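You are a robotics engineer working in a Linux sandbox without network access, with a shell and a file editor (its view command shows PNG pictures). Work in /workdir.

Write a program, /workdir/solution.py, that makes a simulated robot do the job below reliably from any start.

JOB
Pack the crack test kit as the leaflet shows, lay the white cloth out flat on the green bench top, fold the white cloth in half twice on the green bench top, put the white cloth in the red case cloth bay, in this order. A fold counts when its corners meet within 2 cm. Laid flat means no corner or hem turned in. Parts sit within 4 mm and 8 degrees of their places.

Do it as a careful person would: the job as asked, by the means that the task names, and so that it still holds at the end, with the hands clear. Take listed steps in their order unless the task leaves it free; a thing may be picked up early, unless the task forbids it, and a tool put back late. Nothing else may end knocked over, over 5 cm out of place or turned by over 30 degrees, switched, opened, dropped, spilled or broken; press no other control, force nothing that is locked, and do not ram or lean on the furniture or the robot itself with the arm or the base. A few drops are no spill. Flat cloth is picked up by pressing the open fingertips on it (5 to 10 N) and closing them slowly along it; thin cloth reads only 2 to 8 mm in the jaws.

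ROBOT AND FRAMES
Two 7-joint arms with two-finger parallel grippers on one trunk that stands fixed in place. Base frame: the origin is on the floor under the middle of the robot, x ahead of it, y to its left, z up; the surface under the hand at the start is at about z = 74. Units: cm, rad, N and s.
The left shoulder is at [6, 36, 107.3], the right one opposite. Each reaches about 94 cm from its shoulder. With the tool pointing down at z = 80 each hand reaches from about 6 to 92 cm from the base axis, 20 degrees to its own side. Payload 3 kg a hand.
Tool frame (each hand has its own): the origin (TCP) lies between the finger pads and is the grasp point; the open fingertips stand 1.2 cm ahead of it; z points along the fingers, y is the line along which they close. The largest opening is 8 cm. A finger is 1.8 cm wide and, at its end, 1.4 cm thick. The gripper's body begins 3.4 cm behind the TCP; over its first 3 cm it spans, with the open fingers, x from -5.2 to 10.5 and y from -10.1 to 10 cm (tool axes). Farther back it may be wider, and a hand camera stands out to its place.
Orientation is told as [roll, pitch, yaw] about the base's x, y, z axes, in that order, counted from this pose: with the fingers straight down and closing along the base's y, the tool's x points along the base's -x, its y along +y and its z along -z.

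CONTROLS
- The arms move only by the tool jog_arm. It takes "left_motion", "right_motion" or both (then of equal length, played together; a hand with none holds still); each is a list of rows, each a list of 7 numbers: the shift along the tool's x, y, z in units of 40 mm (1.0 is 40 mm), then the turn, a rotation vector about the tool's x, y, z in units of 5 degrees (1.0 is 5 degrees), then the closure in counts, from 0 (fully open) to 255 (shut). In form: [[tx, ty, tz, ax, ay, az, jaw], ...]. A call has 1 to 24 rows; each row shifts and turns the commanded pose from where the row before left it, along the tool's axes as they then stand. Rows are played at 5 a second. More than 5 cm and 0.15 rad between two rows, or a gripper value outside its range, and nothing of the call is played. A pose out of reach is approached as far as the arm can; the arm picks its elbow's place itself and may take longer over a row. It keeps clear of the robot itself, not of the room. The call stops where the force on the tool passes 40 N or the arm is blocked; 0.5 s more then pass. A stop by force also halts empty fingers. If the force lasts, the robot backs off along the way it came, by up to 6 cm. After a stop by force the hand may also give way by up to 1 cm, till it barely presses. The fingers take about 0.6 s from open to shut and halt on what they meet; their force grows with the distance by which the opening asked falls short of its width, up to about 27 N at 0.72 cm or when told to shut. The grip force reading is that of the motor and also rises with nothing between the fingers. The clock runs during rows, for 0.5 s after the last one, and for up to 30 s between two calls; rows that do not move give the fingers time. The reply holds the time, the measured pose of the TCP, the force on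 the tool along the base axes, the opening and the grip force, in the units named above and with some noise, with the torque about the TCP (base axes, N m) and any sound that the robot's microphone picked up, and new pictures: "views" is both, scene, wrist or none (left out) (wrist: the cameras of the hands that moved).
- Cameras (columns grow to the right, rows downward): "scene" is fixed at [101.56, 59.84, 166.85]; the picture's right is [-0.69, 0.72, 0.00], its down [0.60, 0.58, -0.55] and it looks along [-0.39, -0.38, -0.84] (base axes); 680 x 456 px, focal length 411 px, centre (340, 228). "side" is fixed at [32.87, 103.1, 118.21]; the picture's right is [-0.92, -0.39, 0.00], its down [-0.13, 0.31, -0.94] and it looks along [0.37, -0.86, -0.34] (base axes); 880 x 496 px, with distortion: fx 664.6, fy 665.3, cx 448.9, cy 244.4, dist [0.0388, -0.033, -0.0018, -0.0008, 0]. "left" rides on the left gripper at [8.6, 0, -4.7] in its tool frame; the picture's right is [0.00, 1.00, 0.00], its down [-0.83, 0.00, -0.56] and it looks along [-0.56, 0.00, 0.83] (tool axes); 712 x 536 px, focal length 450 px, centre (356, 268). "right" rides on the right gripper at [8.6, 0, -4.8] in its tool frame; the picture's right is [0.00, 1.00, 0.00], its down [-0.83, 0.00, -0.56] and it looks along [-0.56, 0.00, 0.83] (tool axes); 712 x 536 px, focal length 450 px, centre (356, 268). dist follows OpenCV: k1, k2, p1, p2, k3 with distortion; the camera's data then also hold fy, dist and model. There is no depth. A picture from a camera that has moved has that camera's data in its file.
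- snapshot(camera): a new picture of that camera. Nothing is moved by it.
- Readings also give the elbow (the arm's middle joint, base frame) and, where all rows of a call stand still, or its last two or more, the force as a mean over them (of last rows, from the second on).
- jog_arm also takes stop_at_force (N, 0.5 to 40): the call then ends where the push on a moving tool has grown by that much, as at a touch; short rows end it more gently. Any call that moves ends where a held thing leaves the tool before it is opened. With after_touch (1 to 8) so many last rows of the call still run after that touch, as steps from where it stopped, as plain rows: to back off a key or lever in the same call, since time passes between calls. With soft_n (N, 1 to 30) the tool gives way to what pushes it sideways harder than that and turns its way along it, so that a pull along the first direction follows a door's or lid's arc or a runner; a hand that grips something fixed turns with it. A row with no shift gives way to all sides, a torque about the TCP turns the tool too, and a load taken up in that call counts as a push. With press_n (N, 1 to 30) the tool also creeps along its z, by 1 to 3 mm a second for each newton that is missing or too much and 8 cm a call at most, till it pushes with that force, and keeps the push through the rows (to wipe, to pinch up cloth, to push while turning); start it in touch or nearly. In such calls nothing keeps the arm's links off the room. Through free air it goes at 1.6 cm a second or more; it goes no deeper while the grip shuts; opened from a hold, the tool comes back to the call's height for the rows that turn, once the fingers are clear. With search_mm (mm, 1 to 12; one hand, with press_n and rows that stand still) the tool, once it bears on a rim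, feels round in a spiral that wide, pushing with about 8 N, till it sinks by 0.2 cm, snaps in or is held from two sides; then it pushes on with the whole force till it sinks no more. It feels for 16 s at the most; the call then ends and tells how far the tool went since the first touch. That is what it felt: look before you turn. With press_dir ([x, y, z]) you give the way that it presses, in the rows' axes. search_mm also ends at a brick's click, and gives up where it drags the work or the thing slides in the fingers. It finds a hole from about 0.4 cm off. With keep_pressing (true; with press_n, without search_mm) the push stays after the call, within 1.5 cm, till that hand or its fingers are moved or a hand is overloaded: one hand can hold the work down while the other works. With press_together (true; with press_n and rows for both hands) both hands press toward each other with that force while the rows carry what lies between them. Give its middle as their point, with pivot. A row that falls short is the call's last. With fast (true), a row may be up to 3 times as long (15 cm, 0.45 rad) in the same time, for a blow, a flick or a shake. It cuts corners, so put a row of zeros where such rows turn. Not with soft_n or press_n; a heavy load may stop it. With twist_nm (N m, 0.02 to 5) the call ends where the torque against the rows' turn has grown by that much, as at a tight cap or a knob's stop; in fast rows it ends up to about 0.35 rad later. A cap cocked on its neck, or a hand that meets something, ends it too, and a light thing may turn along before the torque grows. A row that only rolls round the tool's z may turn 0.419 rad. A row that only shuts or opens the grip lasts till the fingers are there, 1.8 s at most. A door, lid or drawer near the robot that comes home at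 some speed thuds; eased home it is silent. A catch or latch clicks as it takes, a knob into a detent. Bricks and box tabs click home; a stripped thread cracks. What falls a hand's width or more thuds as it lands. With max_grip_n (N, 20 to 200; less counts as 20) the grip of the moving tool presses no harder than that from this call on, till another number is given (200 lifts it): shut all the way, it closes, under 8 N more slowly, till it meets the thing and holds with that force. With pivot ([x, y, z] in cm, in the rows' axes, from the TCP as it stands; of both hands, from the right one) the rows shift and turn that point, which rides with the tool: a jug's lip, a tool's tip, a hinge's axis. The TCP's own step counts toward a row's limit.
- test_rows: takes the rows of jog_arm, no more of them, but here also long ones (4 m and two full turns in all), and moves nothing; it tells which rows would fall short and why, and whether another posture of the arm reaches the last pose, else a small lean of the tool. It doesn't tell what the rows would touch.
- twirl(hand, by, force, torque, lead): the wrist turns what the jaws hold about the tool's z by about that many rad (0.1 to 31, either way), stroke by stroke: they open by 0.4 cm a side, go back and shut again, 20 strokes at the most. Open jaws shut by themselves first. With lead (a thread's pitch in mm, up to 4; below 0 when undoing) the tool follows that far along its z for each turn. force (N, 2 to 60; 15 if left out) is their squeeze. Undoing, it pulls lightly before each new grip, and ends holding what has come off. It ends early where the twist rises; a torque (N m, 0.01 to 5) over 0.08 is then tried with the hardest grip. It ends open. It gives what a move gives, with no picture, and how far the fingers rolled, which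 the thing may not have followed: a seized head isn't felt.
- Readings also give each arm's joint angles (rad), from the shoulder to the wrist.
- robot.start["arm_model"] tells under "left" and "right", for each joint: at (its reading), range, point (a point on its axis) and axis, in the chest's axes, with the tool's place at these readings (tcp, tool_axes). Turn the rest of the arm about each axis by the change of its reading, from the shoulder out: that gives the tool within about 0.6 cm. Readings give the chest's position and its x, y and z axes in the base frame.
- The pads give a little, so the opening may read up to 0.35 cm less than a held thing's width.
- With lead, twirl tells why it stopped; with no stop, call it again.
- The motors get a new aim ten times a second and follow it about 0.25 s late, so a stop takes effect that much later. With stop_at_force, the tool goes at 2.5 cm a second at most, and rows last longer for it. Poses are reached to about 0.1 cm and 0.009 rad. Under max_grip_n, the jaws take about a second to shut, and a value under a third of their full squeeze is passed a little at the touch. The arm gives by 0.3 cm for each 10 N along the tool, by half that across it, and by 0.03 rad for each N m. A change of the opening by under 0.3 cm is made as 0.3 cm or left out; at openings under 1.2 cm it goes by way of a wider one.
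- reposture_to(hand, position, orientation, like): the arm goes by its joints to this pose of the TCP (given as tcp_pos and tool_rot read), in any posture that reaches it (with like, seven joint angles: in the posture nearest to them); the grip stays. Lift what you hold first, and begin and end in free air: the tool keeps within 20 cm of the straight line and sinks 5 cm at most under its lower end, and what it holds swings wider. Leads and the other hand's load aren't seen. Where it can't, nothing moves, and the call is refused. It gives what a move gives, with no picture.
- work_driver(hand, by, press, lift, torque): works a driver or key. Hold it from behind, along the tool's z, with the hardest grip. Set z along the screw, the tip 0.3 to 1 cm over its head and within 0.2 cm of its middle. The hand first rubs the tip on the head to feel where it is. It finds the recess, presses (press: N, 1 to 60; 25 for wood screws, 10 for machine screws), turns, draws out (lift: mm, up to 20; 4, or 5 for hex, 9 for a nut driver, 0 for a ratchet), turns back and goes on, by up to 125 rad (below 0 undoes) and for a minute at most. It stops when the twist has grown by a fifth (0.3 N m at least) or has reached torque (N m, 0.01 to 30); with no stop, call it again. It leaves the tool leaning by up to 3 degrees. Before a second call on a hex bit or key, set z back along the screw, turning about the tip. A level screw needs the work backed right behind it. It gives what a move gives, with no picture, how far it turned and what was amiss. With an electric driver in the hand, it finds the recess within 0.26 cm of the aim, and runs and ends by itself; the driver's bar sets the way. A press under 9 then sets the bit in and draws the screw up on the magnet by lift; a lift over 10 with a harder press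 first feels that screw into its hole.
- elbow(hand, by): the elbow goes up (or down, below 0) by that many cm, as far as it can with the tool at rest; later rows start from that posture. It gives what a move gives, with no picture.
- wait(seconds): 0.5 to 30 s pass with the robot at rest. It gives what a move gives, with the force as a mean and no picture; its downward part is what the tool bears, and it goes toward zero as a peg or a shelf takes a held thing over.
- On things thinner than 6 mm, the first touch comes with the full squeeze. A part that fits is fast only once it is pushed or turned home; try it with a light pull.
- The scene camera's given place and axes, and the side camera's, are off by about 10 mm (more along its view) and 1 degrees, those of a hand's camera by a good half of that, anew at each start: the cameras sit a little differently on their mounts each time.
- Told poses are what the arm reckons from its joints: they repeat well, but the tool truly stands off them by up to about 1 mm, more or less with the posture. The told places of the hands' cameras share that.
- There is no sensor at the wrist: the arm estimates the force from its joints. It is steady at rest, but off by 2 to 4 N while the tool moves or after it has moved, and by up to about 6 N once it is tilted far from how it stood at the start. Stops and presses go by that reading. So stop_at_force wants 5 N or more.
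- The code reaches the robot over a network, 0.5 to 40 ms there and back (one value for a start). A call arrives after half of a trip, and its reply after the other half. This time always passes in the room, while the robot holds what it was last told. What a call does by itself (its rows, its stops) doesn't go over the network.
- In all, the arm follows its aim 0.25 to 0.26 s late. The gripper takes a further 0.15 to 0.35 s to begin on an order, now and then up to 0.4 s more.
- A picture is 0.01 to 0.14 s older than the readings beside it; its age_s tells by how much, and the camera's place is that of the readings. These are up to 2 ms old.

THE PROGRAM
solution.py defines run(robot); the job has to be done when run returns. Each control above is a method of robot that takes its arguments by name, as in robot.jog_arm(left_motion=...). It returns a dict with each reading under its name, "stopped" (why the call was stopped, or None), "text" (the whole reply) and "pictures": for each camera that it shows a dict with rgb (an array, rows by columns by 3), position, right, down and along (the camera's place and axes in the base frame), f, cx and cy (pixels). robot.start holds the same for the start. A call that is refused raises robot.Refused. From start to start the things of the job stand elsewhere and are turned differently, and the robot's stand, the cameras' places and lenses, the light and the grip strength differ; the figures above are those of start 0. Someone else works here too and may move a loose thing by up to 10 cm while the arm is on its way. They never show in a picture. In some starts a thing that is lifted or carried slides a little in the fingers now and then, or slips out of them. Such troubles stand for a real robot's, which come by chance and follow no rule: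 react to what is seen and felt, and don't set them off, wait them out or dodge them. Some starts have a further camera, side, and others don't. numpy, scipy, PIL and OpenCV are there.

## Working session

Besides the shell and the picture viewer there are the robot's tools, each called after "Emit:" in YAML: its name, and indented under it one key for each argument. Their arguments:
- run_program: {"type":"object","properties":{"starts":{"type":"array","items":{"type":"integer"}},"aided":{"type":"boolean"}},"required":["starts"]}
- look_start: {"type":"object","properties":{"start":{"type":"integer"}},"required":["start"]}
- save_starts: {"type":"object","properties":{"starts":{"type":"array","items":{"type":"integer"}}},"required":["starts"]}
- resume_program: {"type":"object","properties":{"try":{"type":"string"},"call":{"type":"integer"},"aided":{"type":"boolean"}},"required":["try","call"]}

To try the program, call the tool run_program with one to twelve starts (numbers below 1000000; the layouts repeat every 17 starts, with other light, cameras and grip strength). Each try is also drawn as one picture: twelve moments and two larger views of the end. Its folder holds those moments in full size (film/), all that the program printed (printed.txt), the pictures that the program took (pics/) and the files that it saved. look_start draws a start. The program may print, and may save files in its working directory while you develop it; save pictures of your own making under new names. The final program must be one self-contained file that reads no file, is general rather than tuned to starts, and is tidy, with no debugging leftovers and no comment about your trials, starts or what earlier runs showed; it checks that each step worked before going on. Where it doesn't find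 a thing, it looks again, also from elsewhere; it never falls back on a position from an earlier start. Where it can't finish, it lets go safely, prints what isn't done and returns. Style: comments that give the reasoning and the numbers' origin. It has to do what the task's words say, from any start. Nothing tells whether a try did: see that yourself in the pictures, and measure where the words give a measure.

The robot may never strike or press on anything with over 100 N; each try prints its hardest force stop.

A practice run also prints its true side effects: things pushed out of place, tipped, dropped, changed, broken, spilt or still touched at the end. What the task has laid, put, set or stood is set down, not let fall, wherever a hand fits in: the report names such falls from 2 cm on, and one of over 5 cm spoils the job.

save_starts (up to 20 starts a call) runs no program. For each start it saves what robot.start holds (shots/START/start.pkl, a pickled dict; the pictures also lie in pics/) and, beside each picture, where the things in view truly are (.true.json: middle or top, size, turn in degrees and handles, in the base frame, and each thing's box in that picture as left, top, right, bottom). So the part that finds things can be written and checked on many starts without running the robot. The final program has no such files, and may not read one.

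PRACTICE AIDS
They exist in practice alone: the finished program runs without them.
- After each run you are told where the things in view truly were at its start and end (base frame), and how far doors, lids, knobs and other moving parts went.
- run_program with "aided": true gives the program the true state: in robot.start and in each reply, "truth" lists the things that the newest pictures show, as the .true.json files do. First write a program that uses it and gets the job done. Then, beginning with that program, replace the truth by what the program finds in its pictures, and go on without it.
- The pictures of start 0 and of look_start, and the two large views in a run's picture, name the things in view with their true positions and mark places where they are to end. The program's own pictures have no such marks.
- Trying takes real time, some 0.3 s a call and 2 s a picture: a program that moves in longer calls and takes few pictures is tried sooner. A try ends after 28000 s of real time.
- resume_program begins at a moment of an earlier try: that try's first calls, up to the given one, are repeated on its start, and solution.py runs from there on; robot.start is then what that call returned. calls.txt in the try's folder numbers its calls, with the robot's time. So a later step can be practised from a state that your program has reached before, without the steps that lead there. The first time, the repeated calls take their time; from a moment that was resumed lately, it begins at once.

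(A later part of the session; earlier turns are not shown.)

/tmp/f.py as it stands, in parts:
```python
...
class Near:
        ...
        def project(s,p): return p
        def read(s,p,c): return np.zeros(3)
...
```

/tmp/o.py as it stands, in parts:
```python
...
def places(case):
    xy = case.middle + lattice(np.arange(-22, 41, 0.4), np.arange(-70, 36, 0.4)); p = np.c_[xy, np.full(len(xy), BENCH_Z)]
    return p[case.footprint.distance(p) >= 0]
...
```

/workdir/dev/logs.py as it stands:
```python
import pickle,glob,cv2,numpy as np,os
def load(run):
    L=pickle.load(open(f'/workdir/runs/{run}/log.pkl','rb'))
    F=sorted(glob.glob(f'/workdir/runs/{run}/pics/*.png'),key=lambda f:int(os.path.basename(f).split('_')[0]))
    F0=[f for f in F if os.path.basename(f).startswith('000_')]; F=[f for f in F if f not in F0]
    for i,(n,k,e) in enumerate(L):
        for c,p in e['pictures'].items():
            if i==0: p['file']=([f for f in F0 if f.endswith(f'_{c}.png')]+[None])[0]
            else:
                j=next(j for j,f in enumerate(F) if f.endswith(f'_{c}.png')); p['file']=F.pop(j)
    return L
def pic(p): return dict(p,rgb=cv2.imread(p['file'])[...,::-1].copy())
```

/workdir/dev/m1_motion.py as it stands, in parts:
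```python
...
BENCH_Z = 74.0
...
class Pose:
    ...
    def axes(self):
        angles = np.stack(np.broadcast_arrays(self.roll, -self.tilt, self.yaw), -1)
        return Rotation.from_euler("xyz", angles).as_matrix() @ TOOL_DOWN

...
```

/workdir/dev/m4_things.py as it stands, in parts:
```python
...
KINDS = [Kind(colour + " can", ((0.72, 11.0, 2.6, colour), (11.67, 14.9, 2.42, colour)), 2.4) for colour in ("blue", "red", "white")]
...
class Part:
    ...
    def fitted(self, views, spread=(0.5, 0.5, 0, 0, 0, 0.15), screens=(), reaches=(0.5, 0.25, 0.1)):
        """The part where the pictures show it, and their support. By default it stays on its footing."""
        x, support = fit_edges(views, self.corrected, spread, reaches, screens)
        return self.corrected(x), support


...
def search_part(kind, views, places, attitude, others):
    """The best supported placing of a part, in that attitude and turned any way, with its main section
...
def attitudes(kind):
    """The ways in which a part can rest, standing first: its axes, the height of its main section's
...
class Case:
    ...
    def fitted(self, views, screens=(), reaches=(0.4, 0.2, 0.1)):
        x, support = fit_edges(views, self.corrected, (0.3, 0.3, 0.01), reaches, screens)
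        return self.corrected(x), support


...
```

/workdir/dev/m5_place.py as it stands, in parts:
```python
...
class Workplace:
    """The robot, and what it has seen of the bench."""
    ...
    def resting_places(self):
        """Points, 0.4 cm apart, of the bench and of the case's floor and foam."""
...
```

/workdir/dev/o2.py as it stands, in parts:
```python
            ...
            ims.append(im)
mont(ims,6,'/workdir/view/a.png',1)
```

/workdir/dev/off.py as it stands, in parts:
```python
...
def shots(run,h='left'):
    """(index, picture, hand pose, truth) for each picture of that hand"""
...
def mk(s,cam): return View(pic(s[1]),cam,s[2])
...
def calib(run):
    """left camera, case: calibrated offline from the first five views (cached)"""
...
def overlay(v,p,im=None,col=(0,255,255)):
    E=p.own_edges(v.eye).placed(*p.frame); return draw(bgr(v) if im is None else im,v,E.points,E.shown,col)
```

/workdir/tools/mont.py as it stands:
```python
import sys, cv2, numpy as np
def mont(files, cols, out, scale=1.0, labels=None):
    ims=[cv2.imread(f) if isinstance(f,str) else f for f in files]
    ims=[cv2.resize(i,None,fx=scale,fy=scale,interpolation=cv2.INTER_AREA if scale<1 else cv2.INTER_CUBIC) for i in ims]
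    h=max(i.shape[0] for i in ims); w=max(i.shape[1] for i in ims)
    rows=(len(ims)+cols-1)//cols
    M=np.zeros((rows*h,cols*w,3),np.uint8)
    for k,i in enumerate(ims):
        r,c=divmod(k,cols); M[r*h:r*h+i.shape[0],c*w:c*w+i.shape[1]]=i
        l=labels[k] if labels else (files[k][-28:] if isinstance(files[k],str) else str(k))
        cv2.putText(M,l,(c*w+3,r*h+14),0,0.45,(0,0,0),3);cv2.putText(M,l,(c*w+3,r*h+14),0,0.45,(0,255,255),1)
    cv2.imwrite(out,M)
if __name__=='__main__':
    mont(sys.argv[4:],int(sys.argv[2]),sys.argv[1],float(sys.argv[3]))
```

```bash
cd /workdir; cat tools/shot.py tools/cc.py
```

```text
"""shot.py out cols scale run:call ... -> montage of the pictures of these calls, prints cloth truth"""
import sys; sys.path.insert(0,'/workdir/dev')
from logs import *
out,cols,scale=sys.argv[1],int(sys.argv[2]),float(sys.argv[3]); ims=[]; cache={}
for a in sys.argv[4:]:
    r,cs=a.split(':')
    if r not in cache: cache[r]=load(os.path.basename(glob.glob('/workdir/runs/'+r.replace('_','_start'))[0]))
    L=cache[r]
    for c in cs.split(','):
        i=int(c)
        while i>0 and not L[i][2]['pictures']: i-=1
        for p in L[i][2]['pictures'].values():
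            im=cv2.resize(cv2.imread(p['file']),(int(712*scale),int(536*scale)),interpolation=cv2.INTER_AREA); cv2.putText(im,'%s:%d'%(r,i),(3,14),0,.5,(0,255,255),1); ims.append(im)
        if os.environ.get('T'):
            for t in L[i][2].get('truth') or []:
                if t['name'].endswith(os.environ['T']): print(r,i,t.get('own_corners') or t['centre'],t.get('lies_open',t.get('tilt')),t.get('top_z',''))
ims+=[ims[0]*0]*(-len(ims)%cols)
cv2.imwrite(out,np.vstack([np.hstack(ims[i:i+cols]) for i in range(0,len(ims),cols)]))
"""cc.py run a b: compact two-hand listing with the cloth's corners"""
import sys,pickle,glob,numpy as np
run,a,b=sys.argv[1].replace('_','_start'),int(sys.argv[2]),int(sys.argv[3]); H=sys.argv[4] if len(sys.argv)>4 else 'lr'
L=pickle.load(open(f'/workdir/runs/{run}/log.pkl','rb'))
f=lambda v:'('+' '.join('%.1f'%x for x in v)+')'
for i in range(a,min(b+1,len(L))):
    n,k,e=L[i]
    if n=='snapshot': print(i,'snap',k['camera']); continue
    s='%d %d%s t%.0f'%(i,max([len(v) for x,v in k.items() if 'motion' in x]+[0]),'p' if 'press_n' in k else '',e.get('t',0))
    for h in ('left','right'):
        if h[0] in H and h+'_tcp_pos' in e: s+=' %s%s r%.2f w%.2f F%.0f'%(h[0].upper(),f(e[h+'_tcp_pos']),e[h+'_tool_rot'][0],e[h+'_width'],e[h+'_wrist_force'][2])
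    for t in e.get('truth') or []:
        if t['name']=='white cloth': s+=' '+''.join(c+f(p) for c,p in zip('ABCD',t['own_corners']))
    print(s+(' STOP' if e.get('stopped') else '')+(' SHORT' if 'reach' in e.get('text','') else ''))
```

```bash
cd /workdir && tail -22 runs/055_start79/notes.txt | cut -c1-200; python tools/cc.py 055_79 259 290 r | cut -c1-200
```

```text
[289 552s] Sheet.edge  -> -0.75
[289 552s] Sheet.edge  -> -2.20
[289 552s] Sheet.edge  -> -0.55
[289 552s] CLOTH before 38.1 [[48.0, -39.5, 74.4], [81.6, -23.4, 74.6], [82.2, -22.7, 74.1], [48.8, -39.8, 74.2]] 0.52 75.60
[294 567s] pinch  -> ()
[296 567s] CLOTH pinched 32.7 [[50.3, -38.2, 74.4], [79.8, -25.5, 74.4], [80.2, -24.9, 74.1], [50.5, -38.6, 74.1]] 0.45 77.70
[296 567s] LAYERS False [[-1.99 -2.06 -2.56]
 [-1.79 -2.46 -2.86]] 0.40 0.36
[299 588s] pinch_end  -> False
[302 598s] plan (-1, 1.6, 9.2, 20)
[306 607s] Sheet.edge  -> -0.65
[306 607s] Sheet.edge  -> -1.70
[306 607s] Sheet.edge  -> 0.10
[306 607s] CLOTH before 35.9 [[47.8, -40.0, 74.5], [79.9, -25.5, 74.5], [80.4, -24.9, 74.1], [48.2, -40.2, 74.2]] 0.49 76.30
[311 620s] pinch  -> ()
[313 620s] CLOTH pinched 32.4 [[51.2, -38.5, 74.6], [79.0, -25.9, 74.4], [79.4, -25.2, 74.1], [50.0, -38.9, 74.1]] 0.45 77.60
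[313 620s] LAYERS False [[-0.35 -1.95 -2.35]
 [-1.55 -2.35 -2.85]] 0.36 0.43
[316 627s] pinch_end  -> False
[326 649s] slide (right P[60.2, -25.3, 75.5] y2.05 t0.00 r0.00 g8.0 [1.81, 1.49] 0.02) -> None
[337 667s] slide (right P[61.3, -24.4, 75.5] y2.07 t0.00 r0.00 g8.0 [0.74, 0.54] 0.00) -> None
[341 674s] MISHAP the second fold was not pinched
259 snap right
260 3 t498 R(52.5 -36.6 78.0) r-0.00 w6.19 F0 A(47.7 -39.0 74.5)B(81.9 -24.0 74.5)C(82.5 -23.3 74.1)D(48.5 -39.7 74.1)
261 3 t499 R(52.5 -36.5 76.2) r-0.00 w6.19 F1 A(47.7 -38.9 74.5)B(81.9 -24.0 74.5)C(82.5 -23.3 74.1)D(48.5 -39.6 74.2)
262 13p t502 R(52.6 -36.4 75.6) r-0.01 w6.19 F21 A(47.8 -38.8 74.1)B(81.8 -23.9 74.5)C(82.4 -23.1 74.1)D(48.7 -39.5 74.0)
263 6p t505 R(52.7 -36.3 75.6) r-0.01 w1.01 F21 A(50.0 -37.6 74.2)B(79.8 -24.4 74.4)C(80.4 -23.6 74.1)D(50.7 -38.5 74.1)
264 3 t506 R(52.4 -36.2 76.9) r0.00 w0.97 F0 A(49.9 -37.7 74.3)B(79.8 -24.6 74.5)C(80.4 -23.8 74.1)D(50.3 -38.4 74.1)
265 snap left
266 snap right
267 2 t507 R(52.4 -36.5 75.7) r-0.01 w0.97 F2 A(49.6 -38.0 74.2)B(79.8 -24.6 74.5)C(80.4 -23.9 74.1)D(49.8 -38.6 74.1)
268 16p t511 R(52.5 -36.6 75.6) r-0.00 w6.23 F6 A(47.3 -39.2 74.2)B(81.0 -24.2 74.5)C(81.5 -23.5 74.1)D(48.1 -39.6 74.1)
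269 4 t513 R(52.5 -36.6 87.8) r-0.00 w6.23 F4 A(47.2 -39.3 74.4)B(81.0 -24.3 74.5)C(81.5 -23.5 74.1)D(48.0 -39.6 74.1)
270 22 t518 R(52.5 -36.6 87.8) r-0.00 w6.23 F3 A(47.2 -39.3 74.4)B(81.0 -24.3 74.5)C(81.5 -23.5 74.1)D(48.0 -39.6 74.1)
271 18 t522 R(66.5 -24.1 109.1) r0.01 w7.99 F2 A(47.2 -39.3 74.4)B(81.0 -24.3 74.5)C(81.5 -23.5 74.1)D(48.0 -39.6 74.1)
272 snap right
273 7 t524 R(64.6 -21.0 115.3) r0.01 w7.99 F1 A(47.2 -39.3 74.4)B(81.0 -24.3 74.5)C(81.5 -23.5 74.1)D(48.0 -39.6 74.1)
274 snap right
275 12 t528 R(61.2 -23.8 88.0) r0.00 w7.99 F1 A(47.2 -39.3 74.4)B(81.0 -24.3 74.5)C(81.5 -23.5 74.1)D(48.0 -39.6 74.1)
276 snap right
277 3 t530 R(61.2 -23.8 77.9) r0.00 w7.99 F2 A(47.2 -39.3 74.4)B(81.0 -24.3 74.5)C(81.5 -23.5 74.1)D(48.0 -39.6 74.1)
278 3 t531 R(61.2 -23.7 76.1) r0.00 w7.99 F2 A(47.2 -39.3 74.4)B(81.0 -24.3 74.5)C(81.5 -23.5 74.1)D(48.0 -39.6 74.1)
279 13p t534 R(61.3 -23.7 75.5) r-0.00 w7.99 F7 A(47.2 -39.3 74.4)B(81.0 -24.2 74.5)C(81.5 -23.5 74.1)D(48.0 -39.6 74.1)
280 1p t534 R(62.0 -23.5 75.5) r-0.00 w7.99 F5 A(48.0 -39.5 74.4)B(81.6 -23.4 74.6)C(82.2 -22.7 74.1)D(48.8 -39.8 74.2)
281 4 t536 R(62.0 -23.6 87.8) r-0.00 w7.99 F1 A(48.0 -39.5 74.4)B(81.6 -23.4 74.6)C(82.2 -22.7 74.1)D(48.8 -39.8 74.2)
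282 17 t540 R(66.5 -23.8 109.3) r0.00 w7.99 F1 A(48.0 -39.5 74.4)B(81.6 -23.4 74.6)C(82.2 -22.7 74.1)D(48.8 -39.8 74.2)
283 snap right
284 7 t542 R(63.6 -22.3 115.5) r0.00 w7.99 F1 A(48.0 -39.5 74.4)B(81.6 -23.4 74.6)C(82.2 -22.7 74.1)D(48.8 -39.8 74.2)
285 snap right
286 13 t546 R(52.4 -37.4 87.9) r-0.00 w6.37 F2 A(48.0 -39.5 74.4)B(81.6 -23.4 74.6)C(82.2 -22.7 74.1)D(48.8 -39.8 74.2)
287 22 t552 R(52.4 -37.4 88.0) r-0.00 w6.37 F1 A(48.0 -39.5 74.4)B(81.6 -23.4 74.6)C(82.2 -22.7 74.1)D(48.8 -39.8 74.2)
288 snap left
289 snap right
290 3 t554 R(52.4 -36.4 77.8) r-0.00 w6.37 F1 A(48.0 -39.5 74.4)B(81.6 -23.4 74.6)C(82.2 -22.7 74.1)D(48.8 -39.8 74.2)
```

```bash
cd /workdir && grep -l "CLOTH laid" runs/055_start*/notes.txt; for f in $(grep -l "CLOTH laid" runs/055_start*/notes.txt); do grep -A12 "CLOTH hanging" $f | cut -c1-200; done; grep folding_place runs/055_start*/notes.txt runs/054_start*/notes.txt | cut -c1-120
```

```text
runs/055_start76/notes.txt
[309 620s] CLOTH hanging 3.5 [[42.4, -12.8, 67.6], [40.8, -11.6, 67.0], [40.7, -15.1, 101.4], [40.7, -14.4, 100.9]] 0.06 102.90
[311 625s] CLOTH laid 28.7 [[44.3, -11.7, 74.1], [43.8, -10.4, 74.4], [72.1, -14.9, 83.0], [72.0, -14.2, 82.6]] 0.38 84.50
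[314 628s] Sheet.edge  -> 2.35
[314 628s] Sheet.edge  -> 0.00
[314 628s] Sheet.edge  -> -3.45
[314 628s] near end [ 47.5  -12.65] 0.00 {'left': np.float64(-2.3499999999999774), 'right': -0.0}
[314 628s] CLOTH near end 15.8 [[44.2, -11.6, 74.1], [43.7, -10.3, 74.4], [58.8, -15.1, 82.6], [58.8, -14.5, 82.1]] 0.30 84.10
[316 631s] CLOTH landed 11.5 [[44.2, -11.6, 74.1], [43.7, -10.3, 74.4], [55.2, -11.0, 78.6], [54.9, -10.3, 78.2]] 0.26 79.80
[318 634s] CLOTH opened 11.1 [[44.2, -11.6, 74.1], [43.7, -10.3, 74.4], [54.8, -11.1, 76.5], [53.7, -11.2, 75.1]] 0.26 77.80
[320 636s] CLOTH wide 11.1 [[44.2, -11.6, 74.1], [43.7, -10.3, 74.4], [54.8, -11.1, 76.5], [53.8, -11.2, 75.1]] 0.26 77.70
[322 637s] CLOTH released 11.1 [[44.2, -11.6, 74.1], [43.7, -10.3, 74.4], [54.8, -11.1, 76.5], [53.8, -11.2, 75.1]] 0.26 77.70
[326 646s] CLOTH square 11.1 [[44.2, -11.6, 74.1], [43.7, -10.3, 74.4], [54.8, -11.1, 76.5], [53.8, -11.2, 75.1]] 0.26 77.70
[326 646s] Sheet.misfit  -> (0.31 1.42 1.28)
runs/055_start76/notes.txt:[271 525s] folding_place  -> ([55.0, -34.1] 0.50)
runs/055_start79/notes.txt:[244 454s] folding_place  -> ([50.3, -40.89] 0.50)
runs/055_start81/notes.txt:[311 607s] folding_place  -> ([42.2, -48.82] 0.50)
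runs/055_start82/notes.txt:[180 323s] folding_place  -> ([40.2, -14.05] 0.00)
runs/054_start51/notes.txt:[211 418s] folding_place  -> ([43.0, -13.99] 0.00)
runs/054_start53/notes.txt:[188 356s] folding_place  -> ([44.6, -28.09] 0.25)
runs/054_start54/notes.txt:[224 431s] folding_place  -> ([42.0, -48.85] 0.50)
runs/054_start56/notes.txt:[182 346s] folding_place  -> ([40.1, -19.92] 0.00)
runs/054_start61/notes.txt:[190 354s] folding_place  -> ([43.7, -30.99] 0.25)
runs/054_start67/notes.txt:[183 339s] folding_place  -> ([40.9, -19.04] 0.00)
```

```bash
cd /workdir && cat dev/off.py dev/logs.py dev/o5.py; sed -n 1,200p runs/055_start73/notes.txt | cut -c1-170 | sed -n 14,48p
```

```text
import sys,glob,time; sys.path.insert(0,'/workdir/dev'); sys.path.insert(0,'/workdir/tools')
from logs import load,pic
from mont import mont
for f in sorted(glob.glob('/workdir/dev/m[0-9]*_*.py')): exec(compile(open(f).read(),f,'exec'))
np.set_printoptions(precision=2,suppress=True,linewidth=170)
def shots(run,h='left'):
    """(index, picture, hand pose, truth) for each picture of that hand"""
    L=load(run); out=[]; last=None
    for i,(n,k,e) in enumerate(L):
        if h+'_tcp_pos' in e: last=e
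        if h in e['pictures'] and e['pictures'][h].get('file'):
            r,p,y=last[h+'_tool_rot']
            out.append((i,e['pictures'][h],Pose(np.array(last[h+'_tcp_pos']),y,-p,r,last[h+'_width']),{t['name']:t for t in e.get('truth',[])}))
    return out
def mk(s,cam): return View(pic(s[1]),cam,s[2])
PAL=dict(bench=(0,130,0),red=(0,0,255),blue=(255,0,0),yellow=(0,255,255),wood=(0,110,200),white=(255,255,255),dark=(110,110,110))
def classes(v):
    im=np.zeros(v.sharp.shape,np.float32)
    for c,col in PAL.items():
        m=v.map(c)[...,None]; im=im*(1-m)+m*np.float32(col)
    return im.astype(np.uint8)
def bgr(v): return v.picture['rgb'][...,::-1].copy()

def draw(im,v,P,shown=None,col=(0,255,255),mount=None):
    uv=v.project(P,mount)
    for i,q in enumerate(uv):
        if (shown is None or shown[i]) and abs(q).max()<3000: cv2.circle(im,(int(q[0]*16),int(q[1]*16)),16,col,-1,cv2.LINE_AA,4)
    return im
NAMES={'blue can':'blue cleaner can','red can':'red dye can','white can':'white developer can','torch':'inspection torch','magnifier':'stand magnifier','brush':'brass block brush'}
def mounts(run):
    import re
    for l in open(f'/workdir/runs/{run}/notes.txt'):
        if 'mounts' in l: return [np.array(m.split(),float) for m in re.findall(r'\[([^\]]*)\]',l)[1:]]
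def calib(run):
    """left camera, case: calibrated offline from the first five views (cached)"""
    import pickle,os
    f=f'/tmp/cal_{run}.pkl'; S=shots(run); cam=Camera(); V=[mk(x,cam) for x in S[1:6]]
    if not os.path.exists(f):
        case,_=calibrate(V,search_case(V[:1])[0],(1,1,.05),()); m=cam.mount
        R=shots(run,'right'); rc=Camera()
        if len(R)>2: calibrate([mk(x,rc) for x in R[1:3]],case,(0,0,0),())
        pickle.dump((m,case.middle,case.yaw,rc.mount,rc.bench),open(f,'wb'))
    m,c,y,rm,rb=pickle.load(open(f,'rb')); cam.mount=m; rc=Camera(); rc.mount=rm; rc.bench=rb
    return cam,Case(c,y),rc
def tpart(k,t): return Part(k,np.array(t['centre'])-UP*t['size'][2]/2,turn_z(math.radians(t['yaw']+90)))
def overlay(v,p,im=None,col=(0,255,255)):
    E=p.own_edges(v.eye).placed(*p.frame); return draw(bgr(v) if im is None else im,v,E.points,E.shown,col)
import pickle,glob,cv2,numpy as np,os
def load(run):
    L=pickle.load(open(f'/workdir/runs/{run}/log.pkl','rb'))
    F=sorted(glob.glob(f'/workdir/runs/{run}/pics/*.png'),key=lambda f:int(os.path.basename(f).split('_')[0]))
    F0=[f for f in F if os.path.basename(f).startswith('000_')]; F=[f for f in F if f not in F0]
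    for i,(n,k,e) in enumerate(L):
        for c,p in e['pictures'].items():
            if i==0: p['file']=([f for f in F0 if f.endswith(f'_{c}.png')]+[None])[0]
            else:
                j=next(j for j,f in enumerate(F) if f.endswith(f'_{c}.png')); p['file']=F.pop(j)
    return L
def pic(p): return dict(p,rgb=cv2.imread(p['file'])[...,::-1].copy())
exec(open('/workdir/dev/off.py').read())
import json
def fake(s):
    T={}
    for c in ('scene','left','right'):
        j=json.load(open(f'/workdir/shots/{s}/pics/000_{c}.true.json'))
        for t in (j if isinstance(j,list) else j.get('things',j)): T[t['name']]=t
    w=Workplace.__new__(Workplace); c=np.array(T['red case']['centre'][:2]); w.case=Case(c,0.); w.unknown=[]; w.near_edge=c[0]-21.3
    w.pockets=dict(zip(('white can','red can','blue can'),Case.CAN_POCKETS),**Case.SMALL_POCKETS)
    m=np.array(T['test kit leaflet']['centre'][:2]) if 'test kit leaflet' in T else c+[30,-3]
    w.leaflet=[Column(m+[k*1.35,0],74+(k+1)*5.3,(9.65-k*1.35,21)) for k in range(5)]
    w.parts={k.name:Part(k,at(T[NAMES[k.name]]['centre'],74),turn_z(wrap(math.radians(T[NAMES[k.name]]['yaw']+90),math.pi))) for k in KINDS}
    return w,T
if __name__=='__main__':
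  for s in range(17):
    w,T=fake(s); txt=''
    for k in KINDS:
        p=plan_transfer(w,'left',w.parts[k.name],w.home(k)); txt+=' | %.1f t%.2f d%.1f'%(p[0],p[1].tilt,74+k.height-p[1].p[2]) if p else ' | NONE'
        if not p or p[0]>5:
            spot=Part(k,at(w.case.xy((-2,-30)),74),np.eye(3)); txt+=str([(lambda q:q and round(q[0],1))(plan_transfer(w,h,w.parts[k.name],spot)) for h in HANDS])
        w.parts[k.name]=w.home(k)
    print(s,txt)
  w,T=fake(2)
  for k in KINDS:
    w.parts[k.name]=w.home(k)
  for k in KINDS[2:5]:
    txt=''
    for ax,h in lying(k)[::6]:
        p=Part(k,at(w.case.xy((0,-30)),74+h)-ax[:,2]*sum(k.sections[0][:2])/2,ax); spot=Part(k,at(w.case.xy((-2,-32)),74),np.eye(3))
        txt+=' '+'/'.join((lambda q:'%.1f'%q[0] if q else '-')(plan_transfer(w,h,p,spot)) for h in HANDS)
    print(k.name,txt)
[24 52s] search_part  -> (white can[44.49, 1.56, 74.0] 0.96)
[24 52s] search_part  -> (torch[54.52, 10.7, 74.0] 0.77)
[24 52s] search_part  -> (torch[55.41, 20.06, 75.7] up[-0.11, -0.99, -0.04] 0.32)
[24 52s] search_part  -> (magnifier[38.36, 14.86, 74.0] 0.95)
[24 52s] search_part  -> (brush[46.55, 11.09, 74.0]y2.78 0.97)
[24 52s] mounts [-0.19 -0.04  0.49  0.    0.01  0.01] [-0.38  0.37 -0.85  0.01  0.   -0.01]
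[24 52s] plan_transfer  -> (0.18 P[61.8, 8.0, 86.5] y-0.30 t0.00 r0.00 g6.4 P[67.5, 45.3, 86.9] y-0.30 t0.00 r0.00 g5.6)
[31 71s] find_in_fingers (blue can[61.67, 8.02, 76.99] 0.10 False) -> (blue can[61.61, 8.06, 77.0] 0.94)
[31 71s] take  -> (blue can[61.61, 8.06, 77.0] -)
[33 74s] find_in_fingers (blue can[67.44, 45.45, 80.93] 0.15 False) -> (blue can[67.4, 45.48, 80.84] 0.97)
[33 74s] Case.fitted  -> (case[55.47, 34.78] -0.000 1.00)
[36 81s] lower_into  -> True
[39 83s] is_there  -> True
[39 83s] transfer  -> True
[41 87s] plan_transfer  -> (0.25 P[66.6, -1.2, 86.5] y-0.70 t0.00 r0.00 g6.4 P[67.5, 35.8, 86.9] y-0.70 t0.00 r0.00 g5.6)
[48 95s] find_in_fingers (red can[66.46, -1.13, 76.99] 0.10 False) -> (red can[66.46, -1.19, 76.96] 0.95)
[48 95s] take  -> (red can[66.46, -1.19, 76.96] -)
[50 99s] find_in_fingers (red can[67.4, 36.01, 81.11] 0.15 False) -> (red can[67.35, 36.06, 81.08] 0.82)
[50 99s] Case.fitted  -> (case[55.39, 34.89] 0.001 1.00)
[53 106s] lower_into  -> True
[56 108s] is_there  -> True
[56 108s] transfer  -> True
[58 112s] plan_transfer  -> (0.17 P[44.5, 1.6, 86.5] y-0.70 t0.00 r0.00 g6.4 P[67.5, 26.3, 86.9] y-0.70 t0.00 r0.00 g5.6)
[65 120s] find_in_fingers (white can[44.29, 1.7, 76.95] 0.10 False) -> (white can[44.21, 1.61, 76.8] 0.99)
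[65 120s] take  -> (white can[44.21, 1.61, 76.8] -)
[66 122s] STOP stopped in row 5 (left hand): the held thing left the tool; the commanded pose is now the measured one
[68 123s] find_in_fingers (white can[48.95, 6.68, 92.81] 0.15 False) -> (white can[49.04, 6.69, 92.95] 0.04)
[71 129s] transfer  -> False
[75 134s] is_there  -> False
[79 141s] is_there  -> False
[85 151s] search_part  -> (white can[40.8, -3.15, 74.0] 0.57)
[85 151s] search_part  -> (white can[32.78, -12.99, 76.6] up[0.65, 0.76, 0.0] 0.76)
[85 151s] search_part  -> (torch[54.56, 10.69, 74.0] 0.82)
[85 151s] search_part  -> (magnifier[38.42, 14.87, 74.0] 0.95)
[85 151s] search_part  -> (brush[46.67, 11.04, 74.0]y2.78 0.98)
```

```bash
cd /workdir && python - <<'E'
import pickle,glob,numpy as np
for d in sorted(glob.glob('runs/05[45]_start*')):
    L=pickle.load(open(d+'/log.pkl','rb'))
    out=d[5:]
    for h in ('left','right'):
        J=np.array([(i,*e[h+'_joint angles']) for i,(n,k,e) in enumerate(L) if h+'_joint angles' in e])
        a=np.abs(J[:,5]); out+=' | %s j5max %.2f@%d n>1.5:%d j6min %.2f j3max %.2f'%(h[0],a.max(),J[a.argmax(),0],(a>1.5).sum(),J[:,6].min(),np.abs(J[:,3]).max())
    print(out)
E
```

```text
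054_start51 | l j5max 1.20@103 n>1.5:0 j6min 0.16 j3max 0.97 | r j5max 0.42@217 n>1.5:0 j6min 0.07 j3max 0.47
054_start52 | l j5max 1.56@195 n>1.5:6 j6min -0.04 j3max 2.27 | r j5max 0.44@15 n>1.5:0 j6min 0.85 j3max 0.50
054_start53 | l j5max 1.38@211 n>1.5:0 j6min -0.09 j3max 0.99 | r j5max 0.99@225 n>1.5:0 j6min -0.55 j3max 2.31
054_start54 | l j5max 1.08@249 n>1.5:0 j6min -0.11 j3max 1.14 | r j5max 1.17@248 n>1.5:0 j6min -0.15 j3max 2.31
054_start55 | l j5max 0.65@23 n>1.5:0 j6min 0.09 j3max 0.60 | r j5max 0.42@15 n>1.5:0 j6min 0.91 j3max 0.56
054_start56 | l j5max 2.18@205 n>1.5:2 j6min 0.07 j3max 2.30 | r j5max 2.37@204 n>1.5:3 j6min 0.20 j3max 2.31
054_start59 | l j5max 0.86@279 n>1.5:0 j6min -0.20 j3max 2.30 | r j5max 0.57@163 n>1.5:0 j6min 0.18 j3max 0.58
054_start61 | l j5max 1.16@215 n>1.5:0 j6min -0.14 j3max 0.86 | r j5max 1.03@229 n>1.5:0 j6min -0.53 j3max 2.31
054_start62 | l j5max 1.02@122 n>1.5:0 j6min 0.09 j3max 2.29 | r j5max 0.53@211 n>1.5:0 j6min 0.08 j3max 0.52
054_start65 | l j5max 1.04@99 n>1.5:0 j6min -0.09 j3max 0.79 | r j5max 0.52@223 n>1.5:0 j6min -0.01 j3max 0.77
054_start66 | l j5max 0.88@171 n>1.5:0 j6min 0.18 j3max 1.92 | r j5max 0.38@15 n>1.5:0 j6min 0.85 j3max 0.58
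054_start67 | l j5max 1.39@282 n>1.5:0 j6min -0.32 j3max 2.46 | r j5max 0.41@15 n>1.5:0 j6min 0.31 j3max 0.53
055_start68 | l j5max 1.09@202 n>1.5:0 j6min -0.29 j3max 1.96 | r j5max 0.51@202 n>1.5:0 j6min 0.04 j3max 0.52
055_start69 | l j5max 1.23@239 n>1.5:0 j6min -0.04 j3max 2.64 | r j5max 0.97@308 n>1.5:0 j6min -0.13 j3max 1.05
055_start70 | l j5max 1.27@104 n>1.5:0 j6min 0.12 j3max 2.31 | r j5max 0.60@338 n>1.5:0 j6min -0.13 j3max 0.62
055_start71 | l j5max 0.83@158 n>1.5:0 j6min -0.10 j3max 0.81 | r j5max 0.83@177 n>1.5:0 j6min -0.20 j3max 1.01
055_start73 | l j5max 0.90@122 n>1.5:0 j6min 0.37 j3max 2.24 | r j5max 0.50@178 n>1.5:0 j6min 0.98 j3max 0.78
055_start76 | l j5max 1.18@131 n>1.5:0 j6min -0.21 j3max 1.11 | r j5max 0.85@232 n>1.5:0 j6min 0.07 j3max 0.73
055_start78 | l j5max 0.98@240 n>1.5:0 j6min -0.13 j3max 2.65 | r j5max 1.68@240 n>1.5:1 j6min -0.22 j3max 2.31
055_start79 | l j5max 1.00@315 n>1.5:0 j6min 0.09 j3max 2.55 | r j5max 0.51@250 n>1.5:0 j6min -0.06 j3max 0.53
055_start81 | l j5max 1.04@333 n>1.5:0 j6min -0.08 j3max 2.40 | r j5max 0.81@190 n>1.5:0 j6min -0.21 j3max 0.93
055_start82 | l j5max 1.05@99 n>1.5:0 j6min -0.47 j3max 1.23 | r j5max 2.86@219 n>1.5:13 j6min -0.57 j3max 0.97
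055_start83 | l j5max 1.22@323 n>1.5:0 j6min 0.12 j3max 2.51 | r j5max 0.85@198 n>1.5:0 j6min -0.02 j3max 0.58
055_start84 | l j5max 1.28@102 n>1.5:0 j6min -0.35 j3max 2.48 | r j5max 0.72@313 n>1.5:0 j6min 0.01 j3max 0.53
```

```bash
cd /workdir && cat > /tmp/c1.py <<'E'
exec(open('/workdir/dev/off.py').read())
run='055_start73'; cam,case,rc=calib(run); S=shots(run)
S3=[s for s in S if 79<s[0]<=85]; print([s[0] for s in S3]); V=[mk(s,cam) for s in S3]
t=[s[3] for s in S3 if 'white developer can' in s[3]][-1]['white developer can']; print({k:v for k,v in t.items() if k!='box'})
k=KINDS[2]
w=Workplace.__new__(Workplace); w.case=case; places=w.resting_places(); places=places[places[:,2]==BENCH_Z]
p,sup=search_part(k,V,places,attitudes(k)[1],[]); print(p.foot,p.axes[:,2],sup)
ims=[]
def flipped(p,s):
    ax=p.axes@np.diag([-1,1,-1.]); return replace(p,foot=p.foot+p.axes[:,2]*(k.height+s),axes=ax)
for name,q in [('same',p)]+[('flip%+.1f'%s,flipped(p,s)) for s in (-1.5,-.7,0,.7,1.5)]:
    f,s=q.fitted(V,reaches=(0.8,0.5,0.35,0.2,0.1)); print(name,f.foot,f.foot+f.axes[:,2]*k.height/2,round(s,2))
for v in V:
    im=overlay(v,p); c=v.project(p.foot+p.axes[:,2]*7.5).astype(int); x,y=np.clip(c[0]-110,0,712-220),np.clip(c[1]-110,0,536-220)
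    ims.append(cv2.resize(im[y:y+220,x:x+220],None,fx=2,fy=2,interpolation=cv2.INTER_CUBIC))
cv2.imwrite('view/a.png',np.hstack(ims))
E
python /tmp/c1.py
```

```text
[81, 83, 85]
{'name': 'white developer can', 'centre': [38.5, -6.2, 76.6], 'size': [5.2, 5.2, 15.0], 'yaw': -38.0, 'tilt': 90, 'foot_top_z': [73.3, 79.9]}
[ 32.78 -12.99  76.6 ] [0.65 0.76 0.  ] 0.7623020775115252
same [ 32.72 -13.1   76.6 ] [37.51 -7.39 76.6 ] 0.62
flip-1.5 [41.34 -2.47 76.6 ] [36.79 -8.37 76.6 ] 0.51
flip-0.7 [42.21 -1.37 76.6 ] [37.65 -7.27 76.6 ] 0.57
flip+0.0 [42.22 -1.36 76.6 ] [37.66 -7.25 76.6 ] 0.57
flip+0.7 [43.02 -0.36 76.6 ] [38.45 -6.25 76.6 ] 0.9
flip+1.5 [43.02 -0.37 76.6 ] [38.45 -6.25 76.6 ] 0.91
```

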